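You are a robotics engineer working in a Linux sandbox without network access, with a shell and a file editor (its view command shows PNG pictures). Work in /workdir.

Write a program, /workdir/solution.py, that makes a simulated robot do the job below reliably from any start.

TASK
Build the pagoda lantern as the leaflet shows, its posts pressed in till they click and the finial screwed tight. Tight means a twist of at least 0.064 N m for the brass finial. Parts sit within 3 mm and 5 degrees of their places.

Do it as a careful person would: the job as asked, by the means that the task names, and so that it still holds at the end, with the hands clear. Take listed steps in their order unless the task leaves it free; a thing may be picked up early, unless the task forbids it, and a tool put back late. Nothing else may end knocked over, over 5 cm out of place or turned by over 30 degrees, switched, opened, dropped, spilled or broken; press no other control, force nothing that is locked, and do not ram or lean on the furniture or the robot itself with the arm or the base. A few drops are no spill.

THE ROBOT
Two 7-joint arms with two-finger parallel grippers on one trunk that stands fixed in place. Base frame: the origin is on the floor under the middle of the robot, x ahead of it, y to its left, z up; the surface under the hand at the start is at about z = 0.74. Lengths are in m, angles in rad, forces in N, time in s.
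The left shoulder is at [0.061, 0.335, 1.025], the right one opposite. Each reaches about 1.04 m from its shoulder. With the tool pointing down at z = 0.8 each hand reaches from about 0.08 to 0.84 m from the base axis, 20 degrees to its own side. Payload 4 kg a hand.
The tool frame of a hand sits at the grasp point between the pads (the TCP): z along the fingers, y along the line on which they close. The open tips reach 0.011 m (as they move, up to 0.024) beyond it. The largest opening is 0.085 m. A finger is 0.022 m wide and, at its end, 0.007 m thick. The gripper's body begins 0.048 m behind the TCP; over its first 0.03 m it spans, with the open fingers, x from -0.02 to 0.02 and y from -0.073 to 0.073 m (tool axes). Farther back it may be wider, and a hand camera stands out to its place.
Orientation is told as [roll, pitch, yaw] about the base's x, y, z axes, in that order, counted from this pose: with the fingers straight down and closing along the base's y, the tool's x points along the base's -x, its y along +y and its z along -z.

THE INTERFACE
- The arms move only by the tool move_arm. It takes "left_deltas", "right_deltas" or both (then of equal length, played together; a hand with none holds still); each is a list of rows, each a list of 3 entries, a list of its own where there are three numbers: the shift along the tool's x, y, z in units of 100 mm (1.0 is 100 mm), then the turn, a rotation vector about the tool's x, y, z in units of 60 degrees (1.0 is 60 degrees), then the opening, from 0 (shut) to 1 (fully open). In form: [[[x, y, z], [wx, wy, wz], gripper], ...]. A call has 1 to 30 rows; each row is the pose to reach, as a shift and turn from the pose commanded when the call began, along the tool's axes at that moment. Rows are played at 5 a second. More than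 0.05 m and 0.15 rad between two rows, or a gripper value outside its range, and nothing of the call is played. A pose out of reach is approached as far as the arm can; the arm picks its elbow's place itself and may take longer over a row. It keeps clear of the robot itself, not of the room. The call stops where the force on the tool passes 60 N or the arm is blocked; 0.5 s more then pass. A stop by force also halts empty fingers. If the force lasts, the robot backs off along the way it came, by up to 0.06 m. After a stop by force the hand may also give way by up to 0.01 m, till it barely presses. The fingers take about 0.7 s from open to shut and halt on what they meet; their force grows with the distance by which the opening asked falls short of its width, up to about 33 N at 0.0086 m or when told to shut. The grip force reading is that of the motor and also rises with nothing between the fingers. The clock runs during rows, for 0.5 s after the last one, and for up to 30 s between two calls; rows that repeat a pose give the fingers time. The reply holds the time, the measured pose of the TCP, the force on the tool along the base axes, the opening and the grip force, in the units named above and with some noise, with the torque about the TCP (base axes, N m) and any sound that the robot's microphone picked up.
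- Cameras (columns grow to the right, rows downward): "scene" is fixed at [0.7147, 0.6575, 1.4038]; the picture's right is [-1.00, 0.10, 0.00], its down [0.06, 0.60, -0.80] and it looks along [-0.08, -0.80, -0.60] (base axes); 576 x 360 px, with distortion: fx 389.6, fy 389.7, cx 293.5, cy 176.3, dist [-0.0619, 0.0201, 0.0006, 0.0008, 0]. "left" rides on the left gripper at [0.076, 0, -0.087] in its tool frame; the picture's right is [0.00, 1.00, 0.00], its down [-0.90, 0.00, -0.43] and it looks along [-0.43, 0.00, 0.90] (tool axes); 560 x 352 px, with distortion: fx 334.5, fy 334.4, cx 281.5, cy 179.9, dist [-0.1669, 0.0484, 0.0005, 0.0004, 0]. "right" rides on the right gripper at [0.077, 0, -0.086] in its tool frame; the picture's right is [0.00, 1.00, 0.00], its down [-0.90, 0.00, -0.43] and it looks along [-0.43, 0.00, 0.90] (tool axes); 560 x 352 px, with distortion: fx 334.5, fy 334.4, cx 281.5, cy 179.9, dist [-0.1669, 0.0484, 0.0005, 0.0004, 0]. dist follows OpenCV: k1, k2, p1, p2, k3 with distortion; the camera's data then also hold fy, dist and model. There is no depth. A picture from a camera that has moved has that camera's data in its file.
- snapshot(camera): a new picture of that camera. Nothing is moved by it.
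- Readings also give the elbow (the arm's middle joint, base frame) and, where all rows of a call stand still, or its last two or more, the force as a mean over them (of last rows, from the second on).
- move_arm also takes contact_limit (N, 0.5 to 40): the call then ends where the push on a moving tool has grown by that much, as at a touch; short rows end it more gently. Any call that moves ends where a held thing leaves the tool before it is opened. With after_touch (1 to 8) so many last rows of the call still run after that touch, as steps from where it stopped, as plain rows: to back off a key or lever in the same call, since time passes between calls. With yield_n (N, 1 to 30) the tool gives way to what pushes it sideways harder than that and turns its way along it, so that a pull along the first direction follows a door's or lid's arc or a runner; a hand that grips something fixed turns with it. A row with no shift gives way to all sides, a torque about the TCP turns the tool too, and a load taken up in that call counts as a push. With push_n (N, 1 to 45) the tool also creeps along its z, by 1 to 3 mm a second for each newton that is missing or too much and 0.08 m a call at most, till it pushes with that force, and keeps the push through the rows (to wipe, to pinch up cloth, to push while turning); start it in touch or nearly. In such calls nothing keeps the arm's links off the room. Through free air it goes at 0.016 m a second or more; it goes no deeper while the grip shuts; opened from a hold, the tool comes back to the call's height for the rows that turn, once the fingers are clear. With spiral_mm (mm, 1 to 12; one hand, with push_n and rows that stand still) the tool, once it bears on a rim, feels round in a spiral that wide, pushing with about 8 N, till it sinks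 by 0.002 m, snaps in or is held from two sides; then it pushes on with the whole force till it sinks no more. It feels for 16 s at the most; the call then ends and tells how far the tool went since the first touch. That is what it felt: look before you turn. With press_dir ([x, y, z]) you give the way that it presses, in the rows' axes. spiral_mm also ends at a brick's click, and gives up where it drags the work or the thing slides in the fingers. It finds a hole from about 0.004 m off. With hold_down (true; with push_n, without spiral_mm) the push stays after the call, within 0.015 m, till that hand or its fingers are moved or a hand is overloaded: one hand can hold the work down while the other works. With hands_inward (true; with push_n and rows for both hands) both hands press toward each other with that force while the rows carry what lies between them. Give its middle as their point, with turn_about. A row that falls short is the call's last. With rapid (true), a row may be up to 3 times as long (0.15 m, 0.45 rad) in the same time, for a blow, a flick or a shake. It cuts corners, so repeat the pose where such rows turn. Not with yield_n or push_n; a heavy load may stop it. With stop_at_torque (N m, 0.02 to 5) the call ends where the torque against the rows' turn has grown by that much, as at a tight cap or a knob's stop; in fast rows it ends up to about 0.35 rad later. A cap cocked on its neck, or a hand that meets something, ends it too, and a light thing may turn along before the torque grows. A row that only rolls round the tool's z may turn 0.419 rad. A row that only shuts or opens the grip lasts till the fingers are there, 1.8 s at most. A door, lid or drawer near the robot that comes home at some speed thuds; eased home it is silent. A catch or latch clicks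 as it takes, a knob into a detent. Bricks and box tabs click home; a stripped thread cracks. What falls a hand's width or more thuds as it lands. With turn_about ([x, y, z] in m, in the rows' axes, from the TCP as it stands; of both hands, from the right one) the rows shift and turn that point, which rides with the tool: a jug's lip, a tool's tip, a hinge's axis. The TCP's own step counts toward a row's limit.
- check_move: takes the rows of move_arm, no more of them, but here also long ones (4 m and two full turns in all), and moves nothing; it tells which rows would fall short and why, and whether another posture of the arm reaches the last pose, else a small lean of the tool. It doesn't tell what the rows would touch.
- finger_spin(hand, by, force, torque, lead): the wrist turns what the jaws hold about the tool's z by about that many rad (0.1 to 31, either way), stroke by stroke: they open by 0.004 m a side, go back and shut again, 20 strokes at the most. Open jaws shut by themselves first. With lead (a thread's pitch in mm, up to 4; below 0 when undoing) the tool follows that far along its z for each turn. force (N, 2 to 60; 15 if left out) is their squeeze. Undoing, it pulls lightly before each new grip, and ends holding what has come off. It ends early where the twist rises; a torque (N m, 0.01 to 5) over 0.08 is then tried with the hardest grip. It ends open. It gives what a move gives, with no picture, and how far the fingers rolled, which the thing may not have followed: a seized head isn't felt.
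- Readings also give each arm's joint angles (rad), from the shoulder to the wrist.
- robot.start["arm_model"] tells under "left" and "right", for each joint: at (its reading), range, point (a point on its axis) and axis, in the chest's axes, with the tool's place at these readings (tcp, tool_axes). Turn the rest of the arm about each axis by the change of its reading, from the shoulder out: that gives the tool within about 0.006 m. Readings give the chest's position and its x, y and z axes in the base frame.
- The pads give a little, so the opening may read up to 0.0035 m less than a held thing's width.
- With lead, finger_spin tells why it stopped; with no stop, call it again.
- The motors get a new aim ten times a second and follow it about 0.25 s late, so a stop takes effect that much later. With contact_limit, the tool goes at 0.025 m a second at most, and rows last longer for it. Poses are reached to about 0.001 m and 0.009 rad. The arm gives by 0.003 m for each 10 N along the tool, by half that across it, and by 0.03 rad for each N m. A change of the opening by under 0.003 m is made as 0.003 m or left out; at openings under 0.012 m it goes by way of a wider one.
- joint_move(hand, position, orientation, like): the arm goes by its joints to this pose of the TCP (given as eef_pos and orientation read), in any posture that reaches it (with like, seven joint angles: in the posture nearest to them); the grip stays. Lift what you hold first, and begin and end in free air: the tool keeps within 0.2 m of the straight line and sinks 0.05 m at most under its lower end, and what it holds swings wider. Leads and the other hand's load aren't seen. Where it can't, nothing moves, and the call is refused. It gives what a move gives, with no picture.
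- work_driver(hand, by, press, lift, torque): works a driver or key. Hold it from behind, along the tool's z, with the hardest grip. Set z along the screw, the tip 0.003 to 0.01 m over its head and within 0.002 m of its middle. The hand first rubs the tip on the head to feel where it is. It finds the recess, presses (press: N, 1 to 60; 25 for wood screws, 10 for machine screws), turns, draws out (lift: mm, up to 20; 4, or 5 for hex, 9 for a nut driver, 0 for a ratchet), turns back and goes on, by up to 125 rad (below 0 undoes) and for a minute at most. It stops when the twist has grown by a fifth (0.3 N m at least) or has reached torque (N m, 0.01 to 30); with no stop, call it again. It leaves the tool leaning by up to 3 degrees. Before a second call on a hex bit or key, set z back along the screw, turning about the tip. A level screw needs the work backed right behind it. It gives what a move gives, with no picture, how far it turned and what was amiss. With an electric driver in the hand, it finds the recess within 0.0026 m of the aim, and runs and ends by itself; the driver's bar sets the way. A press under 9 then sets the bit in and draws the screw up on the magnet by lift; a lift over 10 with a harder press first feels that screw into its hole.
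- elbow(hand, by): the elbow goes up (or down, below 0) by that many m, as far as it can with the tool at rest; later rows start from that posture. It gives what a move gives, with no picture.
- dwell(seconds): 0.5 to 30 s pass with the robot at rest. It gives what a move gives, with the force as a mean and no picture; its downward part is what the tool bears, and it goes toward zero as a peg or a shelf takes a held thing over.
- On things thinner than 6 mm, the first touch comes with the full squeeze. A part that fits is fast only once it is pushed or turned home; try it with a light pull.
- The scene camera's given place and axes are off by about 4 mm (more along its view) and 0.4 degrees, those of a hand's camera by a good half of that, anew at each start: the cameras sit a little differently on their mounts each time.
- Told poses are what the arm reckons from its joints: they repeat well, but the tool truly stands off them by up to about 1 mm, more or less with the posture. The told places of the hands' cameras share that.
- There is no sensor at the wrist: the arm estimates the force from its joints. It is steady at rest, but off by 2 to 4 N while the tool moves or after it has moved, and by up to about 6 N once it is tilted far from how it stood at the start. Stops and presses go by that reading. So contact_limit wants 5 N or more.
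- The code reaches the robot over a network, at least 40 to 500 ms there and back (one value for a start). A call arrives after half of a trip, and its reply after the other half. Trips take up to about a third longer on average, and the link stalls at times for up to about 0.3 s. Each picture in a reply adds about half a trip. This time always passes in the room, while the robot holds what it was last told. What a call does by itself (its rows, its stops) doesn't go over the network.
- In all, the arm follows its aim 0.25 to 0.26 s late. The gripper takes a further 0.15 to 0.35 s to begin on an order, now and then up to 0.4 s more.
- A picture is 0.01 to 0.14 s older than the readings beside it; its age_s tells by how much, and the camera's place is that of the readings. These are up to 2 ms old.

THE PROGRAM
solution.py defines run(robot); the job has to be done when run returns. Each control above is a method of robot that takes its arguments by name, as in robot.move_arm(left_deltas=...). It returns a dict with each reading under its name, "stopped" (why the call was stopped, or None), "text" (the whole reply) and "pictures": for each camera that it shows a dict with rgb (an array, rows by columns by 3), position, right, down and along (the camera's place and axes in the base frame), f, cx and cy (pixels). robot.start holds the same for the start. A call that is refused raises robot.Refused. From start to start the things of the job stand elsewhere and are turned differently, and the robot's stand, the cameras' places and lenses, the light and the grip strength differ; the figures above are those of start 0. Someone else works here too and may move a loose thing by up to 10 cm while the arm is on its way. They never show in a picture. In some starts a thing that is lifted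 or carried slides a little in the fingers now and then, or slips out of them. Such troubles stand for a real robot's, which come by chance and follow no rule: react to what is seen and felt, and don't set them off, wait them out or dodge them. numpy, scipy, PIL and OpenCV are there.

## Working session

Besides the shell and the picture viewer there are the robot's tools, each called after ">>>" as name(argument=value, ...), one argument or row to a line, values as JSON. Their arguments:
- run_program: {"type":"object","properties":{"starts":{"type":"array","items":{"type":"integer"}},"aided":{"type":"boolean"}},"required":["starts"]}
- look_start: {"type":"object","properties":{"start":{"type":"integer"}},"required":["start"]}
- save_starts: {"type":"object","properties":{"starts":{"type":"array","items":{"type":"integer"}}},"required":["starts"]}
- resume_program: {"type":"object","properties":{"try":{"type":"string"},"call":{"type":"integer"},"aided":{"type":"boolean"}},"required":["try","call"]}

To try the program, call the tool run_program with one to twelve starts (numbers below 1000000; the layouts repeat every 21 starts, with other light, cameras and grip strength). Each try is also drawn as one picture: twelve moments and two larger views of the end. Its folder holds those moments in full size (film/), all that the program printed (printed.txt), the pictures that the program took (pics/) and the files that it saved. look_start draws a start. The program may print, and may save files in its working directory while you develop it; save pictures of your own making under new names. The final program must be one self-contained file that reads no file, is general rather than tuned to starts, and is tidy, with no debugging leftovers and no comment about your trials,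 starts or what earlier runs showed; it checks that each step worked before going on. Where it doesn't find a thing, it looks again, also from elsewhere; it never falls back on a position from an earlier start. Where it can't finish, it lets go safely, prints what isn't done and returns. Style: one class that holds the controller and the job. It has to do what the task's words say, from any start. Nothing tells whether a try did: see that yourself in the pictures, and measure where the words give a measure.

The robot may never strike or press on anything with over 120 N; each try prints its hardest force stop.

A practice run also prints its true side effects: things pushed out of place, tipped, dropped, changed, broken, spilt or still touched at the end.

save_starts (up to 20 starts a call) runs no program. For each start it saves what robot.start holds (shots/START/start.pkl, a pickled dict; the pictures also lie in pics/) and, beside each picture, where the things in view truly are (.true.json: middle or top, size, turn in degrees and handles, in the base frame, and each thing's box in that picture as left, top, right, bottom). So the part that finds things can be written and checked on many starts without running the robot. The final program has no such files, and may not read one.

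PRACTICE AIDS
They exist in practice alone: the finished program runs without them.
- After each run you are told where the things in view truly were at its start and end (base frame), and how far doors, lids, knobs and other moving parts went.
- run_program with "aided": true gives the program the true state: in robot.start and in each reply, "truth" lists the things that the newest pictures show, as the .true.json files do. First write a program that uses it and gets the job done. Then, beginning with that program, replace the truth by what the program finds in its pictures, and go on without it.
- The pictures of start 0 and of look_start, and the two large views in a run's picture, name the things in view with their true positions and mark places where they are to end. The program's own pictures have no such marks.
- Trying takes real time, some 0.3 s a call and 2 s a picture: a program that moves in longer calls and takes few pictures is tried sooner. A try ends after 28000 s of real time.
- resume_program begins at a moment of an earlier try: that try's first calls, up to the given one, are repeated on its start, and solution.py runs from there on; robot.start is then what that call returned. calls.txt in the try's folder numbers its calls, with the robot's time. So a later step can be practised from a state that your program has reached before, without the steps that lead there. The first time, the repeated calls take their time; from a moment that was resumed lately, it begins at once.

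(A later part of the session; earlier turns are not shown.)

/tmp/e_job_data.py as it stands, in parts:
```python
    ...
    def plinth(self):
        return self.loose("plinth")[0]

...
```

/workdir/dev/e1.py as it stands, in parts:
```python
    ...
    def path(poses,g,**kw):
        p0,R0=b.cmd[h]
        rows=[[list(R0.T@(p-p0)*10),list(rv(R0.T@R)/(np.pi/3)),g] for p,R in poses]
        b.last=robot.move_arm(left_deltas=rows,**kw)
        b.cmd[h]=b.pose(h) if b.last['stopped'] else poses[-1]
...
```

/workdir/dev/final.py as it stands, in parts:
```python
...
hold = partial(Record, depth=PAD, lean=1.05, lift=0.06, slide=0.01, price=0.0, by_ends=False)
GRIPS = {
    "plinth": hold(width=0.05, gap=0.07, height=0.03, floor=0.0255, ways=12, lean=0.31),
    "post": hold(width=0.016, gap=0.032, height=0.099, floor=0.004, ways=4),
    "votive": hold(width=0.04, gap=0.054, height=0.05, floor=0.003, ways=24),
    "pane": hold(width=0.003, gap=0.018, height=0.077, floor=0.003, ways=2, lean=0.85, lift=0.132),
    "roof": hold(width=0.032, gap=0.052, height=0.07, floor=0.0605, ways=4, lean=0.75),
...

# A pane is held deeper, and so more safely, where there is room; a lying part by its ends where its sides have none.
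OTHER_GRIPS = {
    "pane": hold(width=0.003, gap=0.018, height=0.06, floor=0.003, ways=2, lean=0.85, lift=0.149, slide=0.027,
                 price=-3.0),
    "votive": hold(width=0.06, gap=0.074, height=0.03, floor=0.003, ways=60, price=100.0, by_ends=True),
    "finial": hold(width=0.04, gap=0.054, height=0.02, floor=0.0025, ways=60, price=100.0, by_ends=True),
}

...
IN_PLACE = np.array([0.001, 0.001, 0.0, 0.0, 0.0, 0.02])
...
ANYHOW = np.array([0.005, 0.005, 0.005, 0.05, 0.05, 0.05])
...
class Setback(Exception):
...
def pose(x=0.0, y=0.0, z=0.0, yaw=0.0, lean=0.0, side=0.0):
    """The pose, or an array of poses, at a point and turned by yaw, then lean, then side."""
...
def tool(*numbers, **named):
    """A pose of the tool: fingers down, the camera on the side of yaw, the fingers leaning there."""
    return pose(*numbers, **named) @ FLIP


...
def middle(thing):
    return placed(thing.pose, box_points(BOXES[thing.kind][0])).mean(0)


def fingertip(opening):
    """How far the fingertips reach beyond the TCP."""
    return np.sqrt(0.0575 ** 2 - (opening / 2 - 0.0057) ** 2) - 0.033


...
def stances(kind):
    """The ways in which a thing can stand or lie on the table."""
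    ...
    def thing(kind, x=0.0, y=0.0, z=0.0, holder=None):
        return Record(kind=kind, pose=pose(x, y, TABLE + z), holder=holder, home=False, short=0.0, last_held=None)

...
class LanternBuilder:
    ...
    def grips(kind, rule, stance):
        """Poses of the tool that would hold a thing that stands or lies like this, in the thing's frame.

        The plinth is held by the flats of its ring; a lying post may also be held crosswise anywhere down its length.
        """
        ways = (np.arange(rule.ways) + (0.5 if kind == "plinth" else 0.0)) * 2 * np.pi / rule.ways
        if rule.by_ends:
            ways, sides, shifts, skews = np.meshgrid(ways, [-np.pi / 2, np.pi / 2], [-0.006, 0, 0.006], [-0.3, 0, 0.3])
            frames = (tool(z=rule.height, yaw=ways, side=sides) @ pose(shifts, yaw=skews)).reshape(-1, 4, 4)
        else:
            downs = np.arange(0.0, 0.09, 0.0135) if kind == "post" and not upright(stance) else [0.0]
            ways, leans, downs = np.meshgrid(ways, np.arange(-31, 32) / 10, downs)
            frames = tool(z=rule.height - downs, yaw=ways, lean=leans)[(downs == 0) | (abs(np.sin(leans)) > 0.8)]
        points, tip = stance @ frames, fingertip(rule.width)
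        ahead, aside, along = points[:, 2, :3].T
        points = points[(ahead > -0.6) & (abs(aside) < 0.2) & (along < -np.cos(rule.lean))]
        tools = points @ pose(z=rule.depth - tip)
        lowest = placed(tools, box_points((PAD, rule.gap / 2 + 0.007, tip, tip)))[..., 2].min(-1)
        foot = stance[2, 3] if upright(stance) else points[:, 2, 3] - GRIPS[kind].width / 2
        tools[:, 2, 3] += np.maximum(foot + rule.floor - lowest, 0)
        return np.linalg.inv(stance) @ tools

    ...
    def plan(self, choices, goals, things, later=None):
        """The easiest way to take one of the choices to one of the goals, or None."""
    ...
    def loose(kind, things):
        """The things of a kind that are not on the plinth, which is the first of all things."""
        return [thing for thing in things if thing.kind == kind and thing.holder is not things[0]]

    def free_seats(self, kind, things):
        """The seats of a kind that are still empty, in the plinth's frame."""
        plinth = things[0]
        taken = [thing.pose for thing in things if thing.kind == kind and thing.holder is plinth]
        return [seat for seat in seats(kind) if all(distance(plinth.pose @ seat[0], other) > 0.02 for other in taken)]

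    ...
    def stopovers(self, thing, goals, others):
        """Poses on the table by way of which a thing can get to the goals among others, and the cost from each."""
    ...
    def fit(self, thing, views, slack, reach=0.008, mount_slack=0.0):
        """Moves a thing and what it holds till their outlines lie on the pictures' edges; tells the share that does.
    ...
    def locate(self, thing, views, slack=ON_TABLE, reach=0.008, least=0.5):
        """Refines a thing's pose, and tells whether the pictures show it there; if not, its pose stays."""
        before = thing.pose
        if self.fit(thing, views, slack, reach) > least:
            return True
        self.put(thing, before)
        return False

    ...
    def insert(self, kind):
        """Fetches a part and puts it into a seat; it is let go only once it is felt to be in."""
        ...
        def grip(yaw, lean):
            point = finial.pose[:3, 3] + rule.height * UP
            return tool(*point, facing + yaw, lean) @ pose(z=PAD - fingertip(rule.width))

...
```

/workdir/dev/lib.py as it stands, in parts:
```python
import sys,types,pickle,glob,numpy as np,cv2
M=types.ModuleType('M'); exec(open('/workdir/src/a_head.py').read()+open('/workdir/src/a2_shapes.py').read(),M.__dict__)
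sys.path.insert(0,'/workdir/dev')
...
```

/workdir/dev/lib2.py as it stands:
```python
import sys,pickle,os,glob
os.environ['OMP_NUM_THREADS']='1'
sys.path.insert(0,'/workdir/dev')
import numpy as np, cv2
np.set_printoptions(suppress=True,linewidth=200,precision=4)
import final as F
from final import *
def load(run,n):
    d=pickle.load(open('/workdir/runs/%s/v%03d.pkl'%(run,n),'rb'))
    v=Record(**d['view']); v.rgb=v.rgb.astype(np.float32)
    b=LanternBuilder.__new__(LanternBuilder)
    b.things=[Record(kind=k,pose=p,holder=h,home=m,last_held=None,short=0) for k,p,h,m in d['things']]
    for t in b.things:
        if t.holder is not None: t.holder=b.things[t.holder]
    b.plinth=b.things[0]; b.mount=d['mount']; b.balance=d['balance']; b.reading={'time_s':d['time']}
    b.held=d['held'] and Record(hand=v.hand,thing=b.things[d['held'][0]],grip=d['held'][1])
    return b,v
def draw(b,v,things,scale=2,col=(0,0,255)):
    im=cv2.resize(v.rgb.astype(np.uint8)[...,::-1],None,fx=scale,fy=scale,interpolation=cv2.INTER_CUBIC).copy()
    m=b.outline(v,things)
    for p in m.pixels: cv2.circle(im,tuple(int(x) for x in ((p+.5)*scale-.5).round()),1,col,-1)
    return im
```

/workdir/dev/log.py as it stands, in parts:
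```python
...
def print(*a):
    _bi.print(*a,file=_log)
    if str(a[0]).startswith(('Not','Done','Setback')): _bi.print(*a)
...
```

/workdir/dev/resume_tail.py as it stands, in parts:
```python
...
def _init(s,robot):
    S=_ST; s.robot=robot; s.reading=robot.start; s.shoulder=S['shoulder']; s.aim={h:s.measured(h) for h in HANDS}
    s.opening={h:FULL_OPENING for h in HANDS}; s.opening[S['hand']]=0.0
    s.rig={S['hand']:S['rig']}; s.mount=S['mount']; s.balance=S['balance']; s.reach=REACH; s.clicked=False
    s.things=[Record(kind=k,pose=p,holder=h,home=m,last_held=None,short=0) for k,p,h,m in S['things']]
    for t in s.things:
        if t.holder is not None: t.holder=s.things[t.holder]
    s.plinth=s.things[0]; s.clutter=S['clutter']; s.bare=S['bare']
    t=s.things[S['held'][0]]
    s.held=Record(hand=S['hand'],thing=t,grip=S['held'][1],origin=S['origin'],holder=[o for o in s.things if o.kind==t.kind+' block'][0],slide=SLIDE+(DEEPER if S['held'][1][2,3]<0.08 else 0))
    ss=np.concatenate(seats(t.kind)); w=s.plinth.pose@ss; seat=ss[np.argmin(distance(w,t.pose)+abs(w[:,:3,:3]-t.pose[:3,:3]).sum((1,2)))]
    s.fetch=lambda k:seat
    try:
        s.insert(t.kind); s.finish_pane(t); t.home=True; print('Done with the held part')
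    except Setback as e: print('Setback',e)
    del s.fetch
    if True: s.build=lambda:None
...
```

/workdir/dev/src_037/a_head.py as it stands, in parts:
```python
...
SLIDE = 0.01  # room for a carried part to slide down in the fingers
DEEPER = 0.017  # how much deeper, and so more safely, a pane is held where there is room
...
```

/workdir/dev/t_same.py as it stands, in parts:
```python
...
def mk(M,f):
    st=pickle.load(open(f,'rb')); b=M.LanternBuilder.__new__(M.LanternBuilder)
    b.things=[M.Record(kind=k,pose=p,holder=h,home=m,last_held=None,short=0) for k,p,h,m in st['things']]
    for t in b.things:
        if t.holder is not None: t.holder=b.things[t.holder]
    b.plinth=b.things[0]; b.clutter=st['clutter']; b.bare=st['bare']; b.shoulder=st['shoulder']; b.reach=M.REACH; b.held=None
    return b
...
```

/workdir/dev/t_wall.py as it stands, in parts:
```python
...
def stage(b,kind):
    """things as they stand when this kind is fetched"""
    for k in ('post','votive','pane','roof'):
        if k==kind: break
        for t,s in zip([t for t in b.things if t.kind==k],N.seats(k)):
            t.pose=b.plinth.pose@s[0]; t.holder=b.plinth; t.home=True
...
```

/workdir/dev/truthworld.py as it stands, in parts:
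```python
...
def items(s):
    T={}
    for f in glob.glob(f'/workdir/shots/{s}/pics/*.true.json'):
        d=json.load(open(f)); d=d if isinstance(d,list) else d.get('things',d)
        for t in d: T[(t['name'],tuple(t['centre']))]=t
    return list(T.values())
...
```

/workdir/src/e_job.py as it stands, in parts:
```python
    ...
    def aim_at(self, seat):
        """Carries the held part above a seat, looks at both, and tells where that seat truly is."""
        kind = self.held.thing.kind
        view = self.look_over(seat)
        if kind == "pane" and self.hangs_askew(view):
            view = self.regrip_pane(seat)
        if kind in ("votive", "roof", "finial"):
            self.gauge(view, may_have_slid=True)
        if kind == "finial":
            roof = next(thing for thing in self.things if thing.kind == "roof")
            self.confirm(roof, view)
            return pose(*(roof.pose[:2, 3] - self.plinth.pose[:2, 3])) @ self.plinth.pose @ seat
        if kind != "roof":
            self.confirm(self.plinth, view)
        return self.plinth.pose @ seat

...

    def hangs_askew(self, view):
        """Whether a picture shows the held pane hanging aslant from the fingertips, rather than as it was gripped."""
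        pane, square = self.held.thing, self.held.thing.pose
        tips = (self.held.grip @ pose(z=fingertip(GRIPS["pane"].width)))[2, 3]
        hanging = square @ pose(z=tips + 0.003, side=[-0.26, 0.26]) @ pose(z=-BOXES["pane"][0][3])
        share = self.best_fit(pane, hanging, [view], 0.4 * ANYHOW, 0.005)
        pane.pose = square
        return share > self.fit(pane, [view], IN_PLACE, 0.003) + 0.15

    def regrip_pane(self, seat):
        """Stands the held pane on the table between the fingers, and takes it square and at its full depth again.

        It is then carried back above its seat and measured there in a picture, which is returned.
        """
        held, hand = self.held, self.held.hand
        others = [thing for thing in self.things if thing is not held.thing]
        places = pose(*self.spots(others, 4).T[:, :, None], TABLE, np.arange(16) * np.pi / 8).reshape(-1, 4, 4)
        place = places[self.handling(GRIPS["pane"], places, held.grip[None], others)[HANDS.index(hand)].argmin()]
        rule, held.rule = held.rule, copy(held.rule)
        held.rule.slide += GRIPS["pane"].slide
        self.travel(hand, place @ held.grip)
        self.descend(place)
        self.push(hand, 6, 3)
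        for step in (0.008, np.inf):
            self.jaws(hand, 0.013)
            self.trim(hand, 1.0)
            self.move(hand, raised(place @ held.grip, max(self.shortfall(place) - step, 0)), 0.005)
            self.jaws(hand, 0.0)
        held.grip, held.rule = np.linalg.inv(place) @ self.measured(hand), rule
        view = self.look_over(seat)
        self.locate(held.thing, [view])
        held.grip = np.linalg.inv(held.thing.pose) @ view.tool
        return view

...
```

>>> run_program(
  starts=[0,9],
  aided=true,
)

```text
start 0: the program ran to its end; ended at 389 s after 201 calls; force stops 0; side effects: none; picture: runs/041_start0/film.png
truly, at the start (base frame, m): lantern plinth middle [0.663, -0.011, 0.756], turned -179.0 degrees; fretwork pane middle [0.623, 0.248, 0.793], turned 0.0 degrees; fretwork pane middle [0.623, 0.198, 0.793], turned 0.0 degrees; fretwork pane middle [0.624, 0.148, 0.793], turned 0.0 degrees; fretwork pane middle [0.624, 0.098, 0.793], turned 0.0 degrees; pink votive middle [0.832, 0.041, 0.77], turned 165.0 degrees; pagoda roof middle [0.82, -0.215, 0.784], turned -90.0 degrees; grooved post middle [0.627, -0.272, 0.808], turned -82.0 degrees; grooved post middle [0.636, -0.331, 0.808], turned -82.0 degrees; grooved post middle [0.695, -0.323, 0.808], turned -82.0 degrees; grooved post middle [0.686, -0.263, 0.808], turned -82.0 degrees; brass finial middle [0.641, -0.173, 0.754], turned 152.0 degrees; drip pan middle [0.66, -0.438, 0.765], turned -90.0 degrees; post block middle [0.661, -0.297, 0.751], turned -82.0 degrees; pane block middle [0.623, 0.173, 0.753], turned -90.0 degrees; drip pan middle [0.66, -0.525, 0.765], turned -90.0 degrees
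truly, at the end (base frame, m): lantern plinth middle [0.663, -0.011, 0.756], turned -179.0 degrees; fretwork pane middle [0.623, 0.248, 0.793], turned 0.0 degrees; fretwork pane middle [0.623, 0.198, 0.793], turned 0.0 degrees; fretwork pane middle [0.624, 0.148, 0.793], turned 0.0 degrees; fretwork pane middle [0.624, 0.098, 0.793], turned 0.0 degrees; pink votive middle [0.664, -0.01, 0.794], turned -87.0 degrees; pagoda roof middle [0.82, -0.215, 0.784], turned -90.0 degrees; grooved post middle [0.627, -0.272, 0.808], turned -82.0 degrees; grooved post middle [0.636, -0.331, 0.808], turned -82.0 degrees; grooved post middle [0.695, -0.323, 0.808], turned -82.0 degrees; grooved post middle [0.686, -0.263, 0.808], turned -82.0 degrees; brass finial middle [0.641, -0.173, 0.754], turned 152.0 degrees; drip pan middle [0.66, -0.438, 0.765], turned -90.0 degrees; drip pan middle [0.66, -0.525, 0.765], turned -90.0 degrees; drip pan middle [0.66, -0.612, 0.765], turned -90.0 degrees; post block middle [0.661, -0.297, 0.751], turned -82.0 degrees

start 9: the program ran to its end; ended at 392 s after 191 calls; force stops 0; side effects: none; picture: runs/041_start9/film.png
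truly, at the start (base frame, m): lantern plinth middle [0.59, 0.001, 0.756], turned -8.0 degrees; fretwork pane middle [0.593, 0.363, 0.793], turned -3.0 degrees; fretwork pane middle [0.591, 0.313, 0.793], turned -3.0 degrees; fretwork pane middle [0.588, 0.263, 0.793], turned -3.0 degrees; fretwork pane middle [0.585, 0.213, 0.793], turned -3.0 degrees; pink votive middle [0.697, 0.153, 0.77], turned -145.0 degrees; pagoda roof middle [0.786, -0.157, 0.784], turned -87.0 degrees; grooved post middle [0.553, -0.157, 0.808], turned -71.0 degrees; grooved post middle [0.572, -0.214, 0.808], turned -71.0 degrees; grooved post middle [0.628, -0.195, 0.808], turned -71.0 degrees; grooved post middle [0.609, -0.138, 0.808], turned -71.0 degrees; brass finial middle [0.772, 0.145, 0.754], turned 129.0 degrees; pane block middle [0.589, 0.288, 0.753], turned -93.0 degrees; post block middle [0.591, -0.176, 0.751], turned -71.0 degrees; drip pan middle [0.61, -0.338, 0.765], turned -90.0 degrees; drip pan middle [0.61, -0.425, 0.765], turned -90.0 degrees
truly, at the end (base frame, m): lantern plinth middle [0.59, 0.001, 0.756], turned -8.0 degrees; fretwork pane middle [0.588, 0.263, 0.793], turned -3.0 degrees; fretwork pane middle [0.585, 0.213, 0.793], turned -3.0 degrees; pink votive middle [0.591, 0.001, 0.794], turned 21.0 degrees; pagoda roof middle [0.786, -0.157, 0.784], turned -87.0 degrees; grooved post middle [0.553, -0.157, 0.808], turned -71.0 degrees; grooved post middle [0.572, -0.214, 0.808], turned -71.0 degrees; grooved post middle [0.628, -0.195, 0.808], turned -71.0 degrees; grooved post middle [0.609, -0.138, 0.808], turned -71.0 degrees; brass finial middle [0.772, 0.145, 0.754], turned 129.0 degrees; drip pan middle [0.61, -0.425, 0.765], turned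 -90.0 degrees; drip pan middle [0.61, -0.512, 0.765], turned -90.0 degrees; drip pan middle [0.61, -0.338, 0.765], turned -90.0 degrees; drip pan middle [0.688, -0.469, 0.765], turned -90.0 degrees; drip pan middle [0.688, -0.381, 0.765], turned -90.0 degrees; pane block middle [0.589, 0.288, 0.753], turned -93.0 degrees
```

```bash
cd /workdir && for r in runs/041_*; do echo $r; grep "EXP\|Traceback\|Error" $r/log.txt | sed 's/^EXP *//' | tr '\n' '|' | sed 's/trial\|insert/\n&/g; s/take finial//g; s/take votive//g'; echo; done
```

```text
runs/041_start0

trial 0 votive| ends False skew 1.57 shift -0|-> True op 0.0397| ends True skew 0.30 shift -6|setback the fingers missed the votive|
trial 1 votive| ends True skew 0.00 shift -6|-> True op 0.0600|laid, off 0.8| ends True skew 0.00 shift -6|-> True op 0.0600|taken out True off 1.3|
trial 2 votive| ends True skew 0.00 shift -0|-> True op 0.0600|laid, off 1.8| ends True skew 0.00 shift -6|-> True op 0.0600|taken out True off 3.6|
trial 3 votive| ends True skew 0.00 shift -6|-> True op 0.0600|laid, off 1.1| ends True skew 0.00 shift -6|-> True op 0.0600|taken out True off 1.0|
insert| ends False skew 1.57 shift 0|-> True op 0.0397| ends False skew 1.57 shift -0|-> True op 0.0397|in|
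runs/041_start9

trial 0 votive| ends False skew 1.57 shift 0|-> True op 0.0396| ends True skew 0.00 shift 6|-> True op 0.0600|laid, off 1.4| ends True skew 0.00 shift 6|-> True op 0.0600|taken out True off 1.7|
trial 1 votive| ends True skew 0.30 shift -0|setback the fingers missed the votive|
trial 2 votive| ends True skew 0.30 shift -6|setback the fingers missed the votive|
trial 3 votive| ends True skew 0.30 shift -6|setback the fingers missed the votive|
insert| ends False skew 1.57 shift -0|-> True op 0.0396| ends False skew 1.57 shift 0|-> True op 0.0396|in|
```

```bash
cd /workdir && python3 - <<'E'
def sub(p,pairs):
    s=open(p).read()
    for a,b in pairs:
        assert s.count(a)==1,(p,a,s.count(a))
        s=s.replace(a,b)
    open(p,'w').write(s)
sub('src/c_plan.py',[('''            ways, sides, shifts, skews = np.meshgrid(ways, [-np.pi / 2, np.pi / 2], [-0.006, 0, 0.006], [-0.3, 0, 0.3])
''','''            ways, sides, shifts, skews = np.meshgrid(ways, [-np.pi / 2, np.pi / 2], [-0.006, 0.0, 0.006], rule.skews)
''')])
sub('src/a_head.py',[('''# A pane is held deeper, and so more safely, where there is room; a lying part by its ends where its sides have none.
''','''# A pane is held deeper, and so more safely, where there is room. A lying part whose sides leave no room is held
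# by its ends, with the jaws turned off its axis by one of the skews.
'''),('''    "votive": hold(width=0.06, gap=0.074, height=0.03, floor=0.003, ways=60, price=100.0, by_ends=True),
    "finial": hold(width=0.04, gap=0.054, height=0.02, floor=0.0025, ways=60, price=100.0, by_ends=True),
''','''    "votive": hold(width=0.06, gap=0.074, height=0.03, floor=0.003, ways=60, price=100.0, by_ends=True, skews=[0.0]),
    "finial": hold(width=0.04, gap=0.054, height=0.02, floor=0.0025, ways=60, price=100.0, by_ends=True,
                   skews=[-0.3, 0.0, 0.3]),
''')])
E
dev/mk.sh dev/log.py; awk 'length>120' dev/final.py; python3 dev/lint.py | head -4; cp -r src dev/src_042
cat > /tmp/t.py <<'E'
import sys; sys.path.insert(0,'/workdir/dev')
from t_wall import *
b=mk(N,'/workdir/runs/039_start0/state016.pk'); stage(b,'finial'); part=b.loose('finial',b.things)[0]; others=[t for t in b.things if t is not part]
goals=b.plinth.pose@np.concatenate(b.free_seats('finial',b.things))
for axis in (-100,-110,-120,-130):
    part.pose=N.pose(0.586,-0.245,0,np.radians(axis+180))@N.stances('finial')[1]
    so,c=b.stopovers(part,goals,others); p=b.plan([part],so,b.things,c); print(axis,part.pose[:3,2].round(2),p and (round(p.cost,1),p.rule.by_ends))
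E
python3 /tmp/t.py
```

```text
1564 solution.py
unused run 1493
unused __init__ 360
unused local free_seats {'self'}
unused local matches {'score'}
-100 [-0.17 -0.98  0.1 ] (np.float64(112.5), True)
-110 [-0.34 -0.93  0.1 ] (np.float64(112.5), True)
-120 [-0.5  -0.86  0.1 ] (np.float64(112.4), True)
-130 [-0.64 -0.76  0.1 ] (np.float64(112.5), True)
```

>>> run_program(
  starts=[147,140],
  aided=true,
)

```text
start 147: the program ran to its end; ended at 992 s after 446 calls; force stops 0; side effects: none; picture: runs/042_start147/film.png
truly, at the start (base frame, m): lantern plinth middle [0.663, -0.011, 0.756], turned -179.0 degrees; fretwork pane middle [0.623, 0.248, 0.793], turned 0.0 degrees; fretwork pane middle [0.623, 0.198, 0.793], turned 0.0 degrees; fretwork pane middle [0.624, 0.148, 0.793], turned 0.0 degrees; fretwork pane middle [0.624, 0.098, 0.793], turned 0.0 degrees; pink votive middle [0.832, 0.041, 0.77], turned 165.0 degrees; pagoda roof middle [0.82, -0.215, 0.784], turned -90.0 degrees; grooved post middle [0.627, -0.272, 0.808], turned -82.0 degrees; grooved post middle [0.636, -0.331, 0.808], turned -82.0 degrees; grooved post middle [0.695, -0.323, 0.808], turned -82.0 degrees; grooved post middle [0.686, -0.263, 0.808], turned -82.0 degrees; brass finial middle [0.641, -0.173, 0.754], turned 152.0 degrees; pane block middle [0.623, 0.173, 0.753], turned -90.0 degrees; post block middle [0.661, -0.297, 0.751], turned -82.0 degrees; drip pan middle [0.66, -0.438, 0.765], turned -90.0 degrees; drip pan middle [0.66, -0.525, 0.765], turned -90.0 degrees
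truly, at the end (base frame, m): lantern plinth middle [0.664, -0.011, 0.756], turned -180.0 degrees; fretwork pane middle [0.665, 0.04, 0.811], turned 0.0 degrees; pink votive middle [0.665, -0.011, 0.794], turned 155.0 degrees; pagoda roof middle [0.665, -0.01, 0.904], turned -89.0 degrees; grooved post middle [0.714, 0.039, 0.811], turned -90.0 degrees; grooved post middle [0.614, 0.039, 0.811], turned -90.0 degrees; brass finial middle [0.665, -0.01, 0.959], turned 115.0 degrees; drip pan middle [0.66, -0.438, 0.765], turned -90.0 degrees; drip pan middle [0.66, -0.525, 0.765], turned -90.0 degrees; drip pan middle [0.66, -0.612, 0.765], turned -90.0 degrees; drip pan middle [0.738, -0.481, 0.765], turned -90.0 degrees; post block middle [0.66, -0.297, 0.751], turned -82.0 degrees; drip pan middle [0.738, -0.569, 0.765], turned -90.0 degrees; peg board middle [0.75, -0.525, 0.753], turned -90.0 degrees; pane block middle [0.624, 0.174, 0.753], turned -90.0 degrees; plain brass cup middle [0.835, -0.465, 0.771], turned -90.0 degrees
Setback: the votive slipped out of the fingers
Done: the lantern is built.

start 140: the program ran to its end; ended at 793 s after 401 calls; force stops 0; side effects: none; picture: runs/042_start140/film.png
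truly, at the start (base frame, m): lantern plinth middle [0.722, 0.076, 0.756], turned 174.0 degrees; fretwork pane middle [0.624, 0.348, 0.793], turned -6.0 degrees; fretwork pane middle [0.619, 0.299, 0.793], turned -6.0 degrees; fretwork pane middle [0.615, 0.249, 0.793], turned -6.0 degrees; fretwork pane middle [0.61, 0.199, 0.793], turned -6.0 degrees; pink votive middle [0.848, 0.182, 0.77], turned 171.0 degrees; pagoda roof middle [0.747, -0.119, 0.784], turned -91.0 degrees; grooved post middle [0.552, -0.136, 0.808], turned -97.0 degrees; grooved post middle [0.545, -0.196, 0.808], turned -97.0 degrees; grooved post middle [0.604, -0.203, 0.808], turned -97.0 degrees; grooved post middle [0.611, -0.143, 0.808], turned -97.0 degrees; brass finial middle [0.551, 0.093, 0.754], turned 121.0 degrees; post block middle [0.578, -0.169, 0.751], turned -97.0 degrees; drip pan middle [0.61, -0.338, 0.765], turned -90.0 degrees; pane block middle [0.617, 0.274, 0.753], turned -96.0 degrees; drip pan middle [0.61, -0.425, 0.765], turned -90.0 degrees
truly, at the end (base frame, m): lantern plinth middle [0.71, 0.082, 0.756], turned -163.0 degrees; fretwork pane middle [0.724, 0.035, 0.811], turned 18.0 degrees; fretwork pane middle [0.623, 0.296, 0.793], turned -3.0 degrees; fretwork pane middle [0.664, 0.235, 0.768], turned 13.0 degrees; fretwork pane middle [0.758, 0.097, 0.811], turned -73.0 degrees; pink votive middle [0.71, 0.083, 0.794], turned -110.0 degrees; pagoda roof middle [0.747, -0.119, 0.784], turned -91.0 degrees; grooved post middle [0.647, 0.116, 0.811], turned -74.0 degrees; grooved post middle [0.743, 0.145, 0.811], turned -73.0 degrees; grooved post middle [0.677, 0.02, 0.811], turned -74.0 degrees; grooved post middle [0.772, 0.049, 0.811], turned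 -73.0 degrees; brass finial middle [0.78, 0.332, 0.76], turned 113.0 degrees; drip pan middle [0.61, -0.425, 0.765], turned -90.0 degrees; drip pan middle [0.61, -0.512, 0.765], turned -90.0 degrees; drip pan middle [0.61, -0.338, 0.765], turned -90.0 degrees; drip pan middle [0.688, -0.469, 0.765], turned -90.0 degrees
Setback: the post slipped out of the fingers
Setback: the plinth is no longer where it was
Setback: the pane slipped out of the fingers
Setback: the pane is not to be seen
Setback: the pane is not to be seen
Setback: the pane is not to be seen
Setback: the pane is not to be seen
Setback: the pane is not to be seen
Setback: the pane is not to be seen
Not done: roof, finial, pane, pane
```

```bash
cd /workdir && for r in runs/042_*; do echo $r; grep "take finial\|Setback\|put_aside\|pin_down\|Traceback\|Done\|Not done\|regrip" $r/log.txt | cut -c1-130; done
```

```text
runs/042_start140
 148.1 take finial left True cost 9.0 [0.554, 0.087, 0.769, -1.025, -0.47, -0.0] op 0.0269 cpu 39
 158.2 put_aside finial -> True [0.78  0.332 0.74 ] up 1.00
Setback: the post slipped out of the fingers
 398.4 put_aside votive -> True [ 0.602 -0.052  0.74 ] up 1.00
Setback: the plinth is no longer where it was
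Setback: the pane slipped out of the fingers
Setback: the pane is not to be seen
Setback: the pane is not to be seen
Setback: the pane is not to be seen
Setback: the pane is not to be seen
Setback: the pane is not to be seen
Setback: the pane is not to be seen
Not done: roof, finial, pane, pane
runs/042_start147
 123.7 take finial right True cost 10.6 [0.643, -0.174, 0.769, -0.482, -0.37, -0.0] op 0.0269 cpu 33
 134.0 put_aside finial -> True [ 0.602 -0.192  0.74 ] up 1.00
Setback: the votive slipped out of the fingers
 375.3 pin_down votive 0.80 up 1.00 [ 0.664 -0.01   0.794] err [-0.9  0.9  0.4] tilt 0
 396.6 pin_down votive 0.72 up 1.00 [ 0.663 -0.01   0.795] err [-1.7  0.6  0.9] tilt 0
 622.7 take finial left True cost 0.1 [0.602, -0.19, 0.77, -0.664, 0.3, -0.0] op 0.0265 cpu 71
Done: the lantern is built.
```

```bash
cd /workdir; awk '$1>395 || /Setback/' runs/042_start140/log.txt | grep -v "fit v[0-9]* \(roof\|post block\|finial\|votive\)\|map_table" | cut -c1-150 | sed -n '4,44p'; python3 - <<'E'
import glob,cv2,numpy as np,pickle
r='/workdir/runs/042_start140/'
vs=sorted(glob.glob(r+'v*.pkl')); ds=[pickle.load(open(v,'rb')) for v in vs]
held=[i for i,d in enumerate(ds) if d['held'] and d['things'][d['held'][0]][0]=='pane']
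k=held[-1]; print([(i+1,round(ds[i]['time'])) for i in range(k-2,k+5)])
ims=[ds[i]['view']['rgb'][...,::-1] for i in (k-1,k,k+2,k+3)]
cv2.imwrite('/workdir/view/f140.png',np.vstack([np.hstack(ims[:2]),np.hstack(ims[2:])]))
E
```

```text
 398.4 put_aside votive -> True [ 0.602 -0.052  0.74 ] up 1.00
 406.1 take votive left True cost 1.1 [0.603, -0.052, 0.802, -0.657, 0.0, -0.0] op 0.0399 cpu 65
 409.6   fit v48 plinth q 0.49 d [ 1.5 -0.1  0. ] err [ 0.9 -0.7  0.5] tilt 0
Setback: the plinth is no longer where it was
 417.5 descend short 2.0 off [ 0.3 -0.1]
 417.5 lower votive short 2.0 [0.603, -0.052, 0.802, -0.662, -0.002, 0.007]
 452.3   fit v56 plinth q 0.88 d [ 1.1 -0.   0. ] err [ 0.5 -0.6  0.5] tilt 0
 452.3   fit v56 pane block q 0.83 d [-0.   0.1  0. ] err [ 0.4 -0.   0. ] tilt 0
 475.8 take votive left True cost 1.1 [0.603, -0.051, 0.802, -0.718, 0.0, -0.0] op 0.0399 cpu 74
 479.3   fit v59 plinth q 0.67 d [0.1 0.  0. ] err [ 0.6 -0.6  0.5] tilt 0
 484.6 descend short 0.6 off [-0.6  0.3]
 484.6 lower votive short 0.6 [0.71, 0.083, 0.826, 0.307, 0.003, 0.002]
 487.5   fit v60 plinth q 0.82 d [-0.  -0.1  0. ] err [ 0.6 -0.6  0.5] tilt 0
 493.2   fit v61 pane block q 0.93 d [ 0.1 -0.5 -0. ] err [ 0.5 -0.5 -0. ] tilt 0
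 493.2   fit v61 pane q 0.82 d [-0.  -0.1  0. ] err [ 0.3 -0.3 -0. ] tilt 0
 498.9   fit v62 pane q 0.81 d [ 0.5  0.5 -0. ] err [ 0.2  0.6 -0.2] tilt 0
 498.9 take pane left True cost 3.0 [0.605, 0.199, 0.835, -0.098, 0.4, 0.0] op 0.0032 cpu 77
 502.4   fit v63 pane q 0.49 d [-4.7  2.3 -1.1] err [  9.1   5.3 -20.8] tilt 1
 502.4   fit v63 pane q 0.54 d [6.2 0.6 7. ] err [ -7.5  -3.2 -12.5] tilt 1
 502.4   fit v63 pane q 0.76 d [-0.1  0.4  0. ] err [0.2 1.3 2.8] tilt 1
 502.4   fit v63 plinth q 0.94 d [-0.1  0.2  0. ] err [ 0.5 -0.5  0.5] tilt 0
 513.6 descend short 2.8 off [0.6 0.2]
 513.6 lower pane short 2.8 [0.756, 0.102, 0.856, -1.25, 0.4, 0.002]
 516.8   fit v64 plinth q 0.89 d [-0.3 -0.   0. ] err [ 0.1 -0.5  0.5] tilt 0
 516.8   fit v64 pane q 1.00 d [ 0.4 -1.5 -0. ] err [ 0.3 -1.2 -0. ] tilt 0
 527.8 push 8 F [-2.6, 2.1, 8.2]
 528.9 press pane height -0.4 False
 534.6   fit v65 pane block q 0.93 d [-0.2 -0.1  0. ] err [ 0.3 -0.6 -0. ] tilt 0
 534.6   fit v65 pane q 0.73 d [-0.   0.1  0. ] err [ 0.6  0.1 -0. ] tilt 0
 540.5   fit v66 pane q 0.97 d [-0.   0.4  0. ] err [ 0.7  0.5 -0.2] tilt 0
 540.5 take pane left True cost 1.0 [0.621, 0.348, 0.819, -0.096, 0.3, 0.0] op 0.0032 cpu 79
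 545.2   fit v67 pane q 0.69 d [ 1.3 -7.9  5.3] err [ -1.7   7.8 -34.2] tilt 0
 545.2   fit v67 pane q 0.45 d [-1.7  1.3  5.6] err [  3.7  -9.8 -34.6] tilt 0
 545.2   fit v67 pane q 0.97 d [ 0.  0. -0.] err [ 0.3  0.3 -0.7] tilt 0
 545.2   fit v67 plinth q 0.87 d [ 0.3  0.1 -0. ] err [ 0.4 -0.4  0.5] tilt 0
 557.3 descend short -0.4 off [0.1 0.4]
 557.3 lower pane short -0.4 [0.72, 0.033, 0.837, 0.315, 0.304, 0.0]
 560.2   fit v68 plinth q 0.82 d [0.5 0.1 0. ] err [ 0.9 -0.3  0.5] tilt 0
 560.2   fit v68 pane q 0.95 d [ 0.2  0.1 -0. ] err [ 1.9 -0.  -0. ] tilt 0
 564.8   fit v69 pane block q 0.96 d [ 0.3 -0.1  0. ] err [ 0.7 -0.7 -0. ] tilt 0
 564.8   fit v69 pane q 0.72 d [-0.2 -0.1  0. ] err [ 0.  -0.7 -0. ] tilt 0
[(69, 565), (70, 571), (71, 574), (72, 590), (73, 593), (74, 596), (75, 599)]
```

View /workdir/view/f140.png

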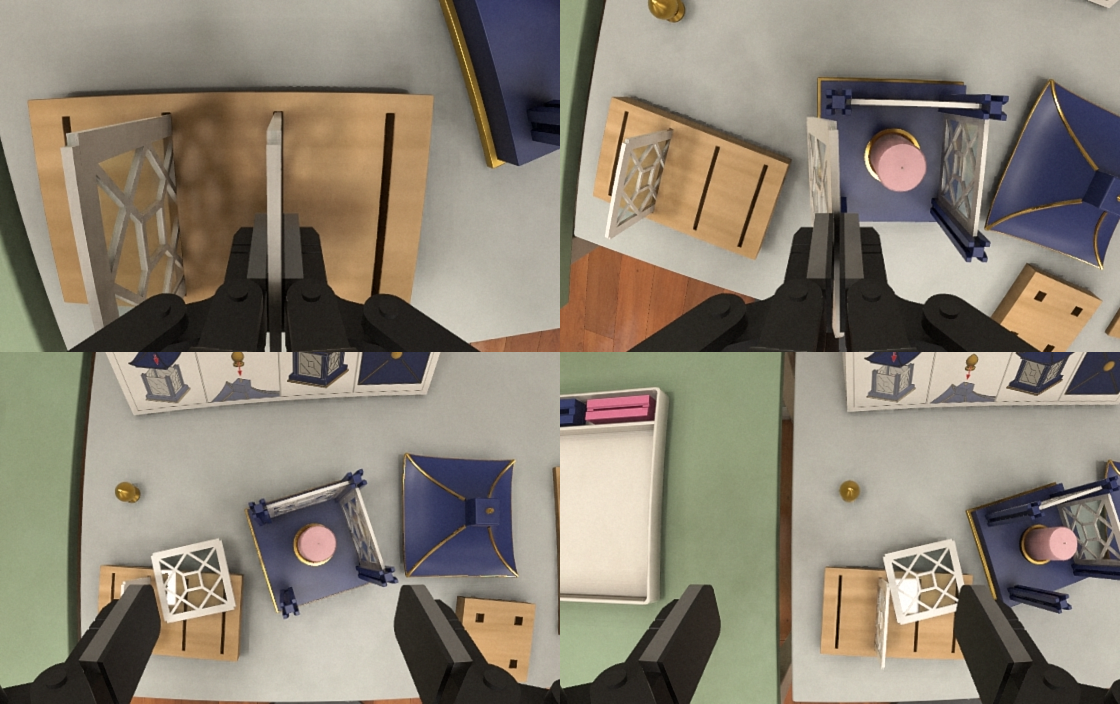

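```bash
cd /workdir && awk '($1>565 && $1<592) || /slipped/' runs/042_start140/log.txt | cut -c1-170 | head -20; awk '$2>570 && $2<588 {print $1,$2,$10,$11,$12,$13,$14,$15,"op",$16,"F",$17,$18,$19}' runs/042_start140/q.txt
```

```text
Setback: the post slipped out of the fingers
 570.7   fit v70 pane q 0.97 d [ 0.3  0.3 -0. ] err [0.4 0.3 0.2] tilt 0
 570.7 take pane left True cost 0.3 [0.612, 0.249, 0.819, -0.097, 0.2, -0.0] op 0.0032 cpu 81
 574.1   fit v71 pane q 0.48 d [-4.4  1.4  1.6] err [0.2 4.6 2.4] tilt 11
 574.1   fit v71 pane q 0.40 d [-1.9  4.9  3.1] err [ 10.3 -15.5   4.9] tilt 11
 574.1   fit v71 pane q 0.45 d [-0.3 -1.3  0. ] err [ 6.1 -8.4 41.2] tilt 11
 574.1   fit v71 plinth q 0.79 d [-0.6 -0.1  0. ] err [ 0.3 -0.5  0.5] tilt 0
 582.8 descend short 74.8 off [-0.9  2.7]
 584.0 descend short 72.9 off [-0.2  1. ]
 585.2 call move_arm ['stopped in row 4 (left hand): the held thing left the tool; the commanded pose is now the measured one']
Setback: the pane slipped out of the fingers
left 570.7 0.6122 0.2491 0.8194 -0.0946 0.199 -0.002 op 0.0032 F -0.1 0.2 -0.1
left 570.7 0.6122 0.2491 0.8194 -0.0946 0.199 -0.002 op 0.0032 F -0.1 0.2 -0.1
left 574.1 0.6934 0.1283 0.9826 0.3176 0.199 0.0 op 0.0036 F 0.0 1.2 -0.6
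left 574.1 0.6934 0.1283 0.9826 0.3176 0.199 0.0 op 0.0036 F 0.0 1.2 -0.6
left 575.8 0.6921 0.1292 0.9741 0.3176 0.201 0.0 op 0.0036 F -0.3 1.6 0.8
left 576.8 0.6931 0.1291 0.9734 0.3176 0.199 0.0 op 0.0036 F -0.7 2.2 0.1
left 577.7 0.6931 0.129 0.9734 0.3176 0.199 0.0 op 0.0036 F -0.7 2.3 0.3
left 578.7 0.6927 0.1277 0.973 0.3176 0.199 0.0 op 0.0036 F -0.7 1.9 -1.2
left 582.8 0.6921 0.1311 0.9122 0.3146 0.197 0.005 op 0.0036 F -0.4 4.3 -0.1
left 584.0 0.6925 0.1297 0.9103 0.3176 0.199 0.0 op 0.0036 F 0.8 1.3 0.1
left 585.2 0.6923 0.1284 0.8948 0.3176 0.199 0.002 op 0.0 F 2.0 0.7 -0.2
```

```bash
cd /workdir/dev && cat > t_askew2.py <<'E'
from lib2 import *
from multiprocessing import Pool
def one(f):
    run,n=f.split('/')[-2],int(f[-7:-4])
    try: b,v=load(run,n)
    except Exception: return
    if not b.held or b.held.thing.kind!='pane' or v.tool[2,3]<0.93 or not getattr(v,'truth',None): return
    p=b.held.thing; sq=p.pose; ts=[x for x in v.truth if x['name']=='fretwork pane']
    if not ts: return
    t=max(ts,key=lambda x:x['centre'][2]); dz=(middle(p)[2]-t['centre'][2])*1e3
    if t['centre'][2]<0.85: return
    q=b.fit(p,[v],IN_PLACE,0.003); tips=(b.held.grip@pose(z=fingertip(0.003)))[2,3]; qs=[]
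    for side in (-0.3,-0.26,-0.2,-0.1,0,0.1,0.2,0.26,0.3):
        p.pose=sq@pose(z=tips+0.003,side=side)@pose(z=-0.094); qs.append(b.fit(p,[v],0.4*ANYHOW,0.005))
    return run,n,dz,t['tilt'],q,np.array(qs)
if __name__=='__main__':
    fs=[f for r in ('023','026','027','031','035','037','042') for f in sorted(glob.glob('/workdir/runs/%s_*/v*.pkl'%r)) if int(f[-7:-4])>35]
    with Pool(4) as p: R=[r for r in p.map(one,fs,20) if r]
    pickle.dump(R,open('/tmp/askew.pk','wb')); print(len(R))
    ok=[r for r in R if r[2]<12 and r[3]<4]
    print('normal q pct',np.percentile([r[4] for r in ok],[0,1,2,5,10,25,50]).round(2))
    print('normal best-q diff pct',np.percentile([r[5].max()-r[4] for r in ok],[50,90,95,98,99,100]).round(2))
    for r in R:
        if not(r[2]<12 and r[3]<4) or r[4]<0.52: print(r[0],r[1],'dz %.0f tilt %d q %.2f'%r[2:5],r[5].round(2))
E
time timeout 570 python3 t_askew2.py
```

```text
269
normal q pct [0.45 0.53 0.57 0.64 0.7  0.85 0.96]
normal best-q diff pct [-0.05  0.13  0.2   0.3   0.36  0.46]
023_start15 37 dz -0 tilt 0 q 0.45 [0.42 0.47 0.57 0.9  0.91 0.83 0.75 0.35 0.36]
026_start54 59 dz 24 tilt 14 q 0.38 [0.89 0.89 0.77 0.58 0.46 0.3  0.42 0.39 0.34]
026_start54 60 dz 25 tilt 13 q 0.29 [0.49 0.88 0.88 0.95 0.44 0.28 0.37 0.32 0.23]
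026_start54 61 dz 25 tilt 16 q 0.41 [0.83 0.83 0.7  0.5  0.57 0.32 0.42 0.42 0.33]
026_start54 62 dz 24 tilt 20 q 0.42 [0.85 0.71 0.63 0.49 0.59 0.33 0.42 0.41 0.32]
027_start70 41 dz 39 tilt 1 q 0.36 [0.36 0.39 0.81 0.86 1.   1.   0.5  0.5  0.42]
031_start86 47 dz 40 tilt 1 q 0.48 [0.42 0.45 0.46 0.95 0.95 0.77 0.73 0.33 0.59]
031_start86 48 dz 40 tilt 3 q 0.58 [0.38 0.46 0.45 0.92 0.97 0.45 0.67 0.42 0.56]
031_start86 49 dz 41 tilt 2 q 0.66 [0.36 0.45 0.47 1.   1.   0.84 0.84 0.41 0.53]
031_start86 50 dz 40 tilt 1 q 0.59 [0.38 0.42 0.44 0.94 1.   0.82 0.8  0.41 0.6 ]
031_start91 38 dz -1 tilt 0 q 0.49 [0.39 0.4  0.68 0.69 0.39 0.48 0.54 0.61 0.44]
031_start91 42 dz 42 tilt 14 q 0.39 [0.89 0.89 0.89 0.8  0.6  0.72 0.73 0.25 0.22]
031_start91 43 dz 42 tilt 12 q 0.38 [0.93 0.92 0.91 0.65 0.73 0.61 0.19 0.17 0.17]
042_start140 71 dz 41 tilt 11 q 0.45 [0.44 0.48 1.   0.83 0.6  0.37 0.4  0.4  0.4 ]
real	1m42.094s
user	3m19.703s
sys	0m1.200s
```

```bash
cd /workdir/dev && python3 - <<'E'
import pickle,numpy as np
R=pickle.load(open('/tmp/askew.pk','rb')); ok=[r for r in R if r[2]<12 and r[3]<4]; bad=[r for r in R if not(r[2]<12 and r[3]<4)]
rules={'now':lambda q,h:max(h[1],h[7])>q+.15,'q<.52':lambda q,h:q<.52,'q<.55':lambda q,h:q<.55,'q<.6':lambda q,h:q<.6,
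 'h.2':lambda q,h:max(h[2],h[6])>q+.15,'q<.52|h.3':lambda q,h:q<.52 or max(h[0],h[8])>q+.15}
for k,f in rules.items(): print(k,'false',sum(f(r[4],r[5]) for r in ok),'/',len(ok),'caught',sum(f(r[4],r[5]) for r in bad),'/',len(bad))
print(sorted(round(r[4],2) for r in ok)[:16]); print('small slides',sorted((round(r[2]),round(r[4],2)) for r in ok if r[2]>3))
E
grep -c regrip_pane ../runs/03[457]_*/log.txt | grep -v ":0"
```

```text
now false 0 / 257 caught 6 / 12
q<.52 false 2 / 257 caught 9 / 12
q<.55 false 5 / 257 caught 9 / 12
q<.6 false 9 / 257 caught 11 / 12
h.2 false 11 / 257 caught 11 / 12
q<.52|h.3 false 2 / 257 caught 9 / 12
[np.float64(0.45), np.float64(0.49), np.float64(0.53), np.float64(0.54), np.float64(0.54), np.float64(0.57), np.float64(0.58), np.float64(0.58), np.float64(0.59), np.float64(0.61), np.float64(0.61), np.float64(0.62), np.float64(0.62), np.float64(0.65), np.float64(0.65), np.float64(0.66)]
small slides [(3, np.float64(0.78)), (3, np.float64(0.89)), (3, np.float64(0.91)), (4, np.float64(0.7)), (4, np.float64(1.0)), (4, np.float64(1.0)), (5, np.float64(0.94)), (5, np.float64(1.0)), (6, np.float64(0.61)), (6, np.float64(0.93)), (6, np.float64(1.0)), (7, np.float64(0.91)), (7, np.float64(1.0))]
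../runs/034_start109/log.txt:4
../runs/034_start112/log.txt:3
../runs/034_start113/log.txt:2
../runs/034_start119/log.txt:3
../runs/035_start132/log.txt:2
../runs/035_start135/log.txt:1
```

```bash
cd /workdir && python3 - <<'E'
p='src/e_job.py'; s=open(p).read()
a=s[s.index('    def hangs_askew'):s.index('    def regrip_pane')]
s=s.replace(a,'')
a='''        if kind == "pane" and self.hangs_askew(view):
'''
assert a in s
s=s.replace(a,'''        if kind == "pane" and not self.locate(self.held.thing, [view], IN_PLACE, 0.003, 0.53):
''')
a='''        """Carries the held part above a seat, looks at both, and tells where that seat truly is."""
'''
assert a in s
s=s.replace(a,'''        """Carries the held part above a seat, looks at both, and tells where that seat truly is.

        A pane that isn't seen as it was gripped may hang from the very fingertips, and is gripped anew first.
        """
''')
open(p,'w').write(s)
p='dev/mkresume.py'; s=open(p).read()
s=s.replace("slide=SLIDE+(DEEPER if S['held'][1][2,3]<0.08 else 0)","rule=(OTHER_GRIPS if S['held'][1][2,3]<0.08 else GRIPS)['pane']")
open(p,'w').write(s)
E
dev/mk.sh && python3 dev/lint.py | head -4; python3 dev/mkresume.py 042_start140 71 && dev/mk.sh dev/log.py dev/resume_tail.py; grep " 57[0-9]\.. s" runs/042_start140/calls.txt; rm -rf dev/src_043; cp -r src dev/src_043
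```

```text
1488 solution.py
unused run 1487
unused __init__ 360
unused local free_seats {'self'}
unused local matches {'score'}
1579 solution.py
284 570.7 s move_arm
285 570.8 s snapshot
286 574.1 s move_arm
287 574.1 s snapshot
288 575.8 s move_arm
289 576.8 s move_arm
290 577.7 s move_arm
291 578.7 s move_arm
```

>>> resume_program(
  try="042_start140",
  call=287,
  aided=true,
)

```text
start 140: the program ran to its end; ended at 1094 s after 235 calls; force stops 0; side effects: none; picture: runs/043_start140/film.png
truly, at the start (base frame, m): lantern plinth middle [0.722, 0.076, 0.756], turned 174.0 degrees; fretwork pane middle [0.624, 0.348, 0.793], turned -6.0 degrees; fretwork pane middle [0.619, 0.299, 0.793], turned -6.0 degrees; fretwork pane middle [0.615, 0.249, 0.793], turned -6.0 degrees; fretwork pane middle [0.61, 0.199, 0.793], turned -6.0 degrees; pink votive middle [0.848, 0.182, 0.77], turned 171.0 degrees; pagoda roof middle [0.747, -0.119, 0.784], turned -91.0 degrees; grooved post middle [0.552, -0.136, 0.808], turned -97.0 degrees; grooved post middle [0.545, -0.196, 0.808], turned -97.0 degrees; grooved post middle [0.604, -0.203, 0.808], turned -97.0 degrees; grooved post middle [0.611, -0.143, 0.808], turned -97.0 degrees; brass finial middle [0.551, 0.093, 0.754], turned 121.0 degrees; post block middle [0.578, -0.169, 0.751], turned -97.0 degrees; drip pan middle [0.61, -0.338, 0.765], turned -90.0 degrees; pane block middle [0.617, 0.274, 0.753], turned -96.0 degrees; drip pan middle [0.61, -0.425, 0.765], turned -90.0 degrees
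truly, at the end (base frame, m): lantern plinth middle [0.71, 0.083, 0.756], turned -163.0 degrees; fretwork pane middle [0.696, 0.13, 0.811], turned 17.0 degrees; pink votive middle [0.71, 0.083, 0.794], turned -110.0 degrees; pagoda roof middle [0.71, 0.083, 0.904], turned -73.0 degrees; grooved post middle [0.647, 0.116, 0.811], turned -74.0 degrees; grooved post middle [0.743, 0.145, 0.811], turned -73.0 degrees; brass finial middle [0.71, 0.083, 0.959], turned 80.0 degrees; drip pan middle [0.61, -0.425, 0.765], turned -90.0 degrees; drip pan middle [0.61, -0.512, 0.765], turned -90.0 degrees; drip pan middle [0.61, -0.338, 0.765], turned -90.0 degrees; drip pan middle [0.688, -0.469, 0.765], turned -90.0 degrees; drip pan middle [0.688, -0.381, 0.765], turned -90.0 degrees; peg board middle [0.7, -0.425, 0.753], turned -90.0 degrees; pane block middle [0.622, 0.271, 0.753], turned -93.0 degrees; plain brass cup middle [0.785, -0.425, 0.771], turned -90.0 degrees; plain brass cup middle [0.785, -0.485, 0.771], turned -90.0 degrees
Done with the held part
Done: the lantern is built.
```

```bash
cd /workdir && grep -v "fit v[0-9]* \(roof\|post block\|finial\|votive\|plinth\|pane block\)\|map_table" runs/043_*/log.txt | cut -c1-140 | head -20
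```

```text
 576.8   fit v1 pane q 0.34 d [-3.6 -3.  -0. ] err [ 2.6 -9.9 41.3] tilt 11
 581.9 descend short 42.4 off [0.7 0.4]
 583.1 push 6 F [-2.0, 2.1, 6.1]
 596.1   fit v2 pane q 1.00 d [-1.9 -1.5 -0. ] err [ 1.  -0.6  0.1] tilt 0
 596.1 regrip_pane op 0.0032
 609.0 descend short 0.0 off [ 1.1 -0.2]
 609.0 lower pane short 0.0 [0.695, 0.13, 0.837, 0.302, 0.196, -0.007]
 611.9   fit v3 pane q 0.99 d [0.5 0.1 0. ] err [ 0.1  0.4 -0. ] tilt 0
Done with the held part
 657.5   fit v12 pane q 0.95 d [0.  0.1 0. ] err [-0.  -0.1 -0. ] tilt 0
 663.4   fit v13 pane q 0.90 d [ 1.2  0.4 -0. ] err [1.6 0.3 0.3] tilt 0
 663.4 take pane left True cost -1.7 [0.622, 0.296, 0.819, -0.06, 0.1, -0.0] op 0.0032 cpu 11
 667.2   fit v14 pane q 0.95 d [-1.   0.5  0. ] err [ 0.1 -0.7  0.2] tilt 0
 680.1 descend short 0.4 off [ 0.8 -0.2]
 680.1 lower pane short 0.4 [0.662, 0.07, 0.838, -1.252, 0.093, 0.0]
 683.0   fit v15 pane q 0.99 d [-0.2  0.7  0. ] err [-0.3  0.1 -0. ] tilt 0
 707.0 take roof right True cost 0.7 [0.743, -0.119, 0.826, -0.019, 0.4, 0.0] op 0.0319 cpu 14
 714.7 descend short 0.4 off [0.7 0.3]
 714.7 lower roof short 0.4 [0.706, 0.082, 0.946, 0.301, 0.4, -0.001]
 736.7 take finial left True cost 0.1 [0.778, 0.331, 0.77, 0.19, 0.3, -0.0] op 0.0260 cpu 16
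```

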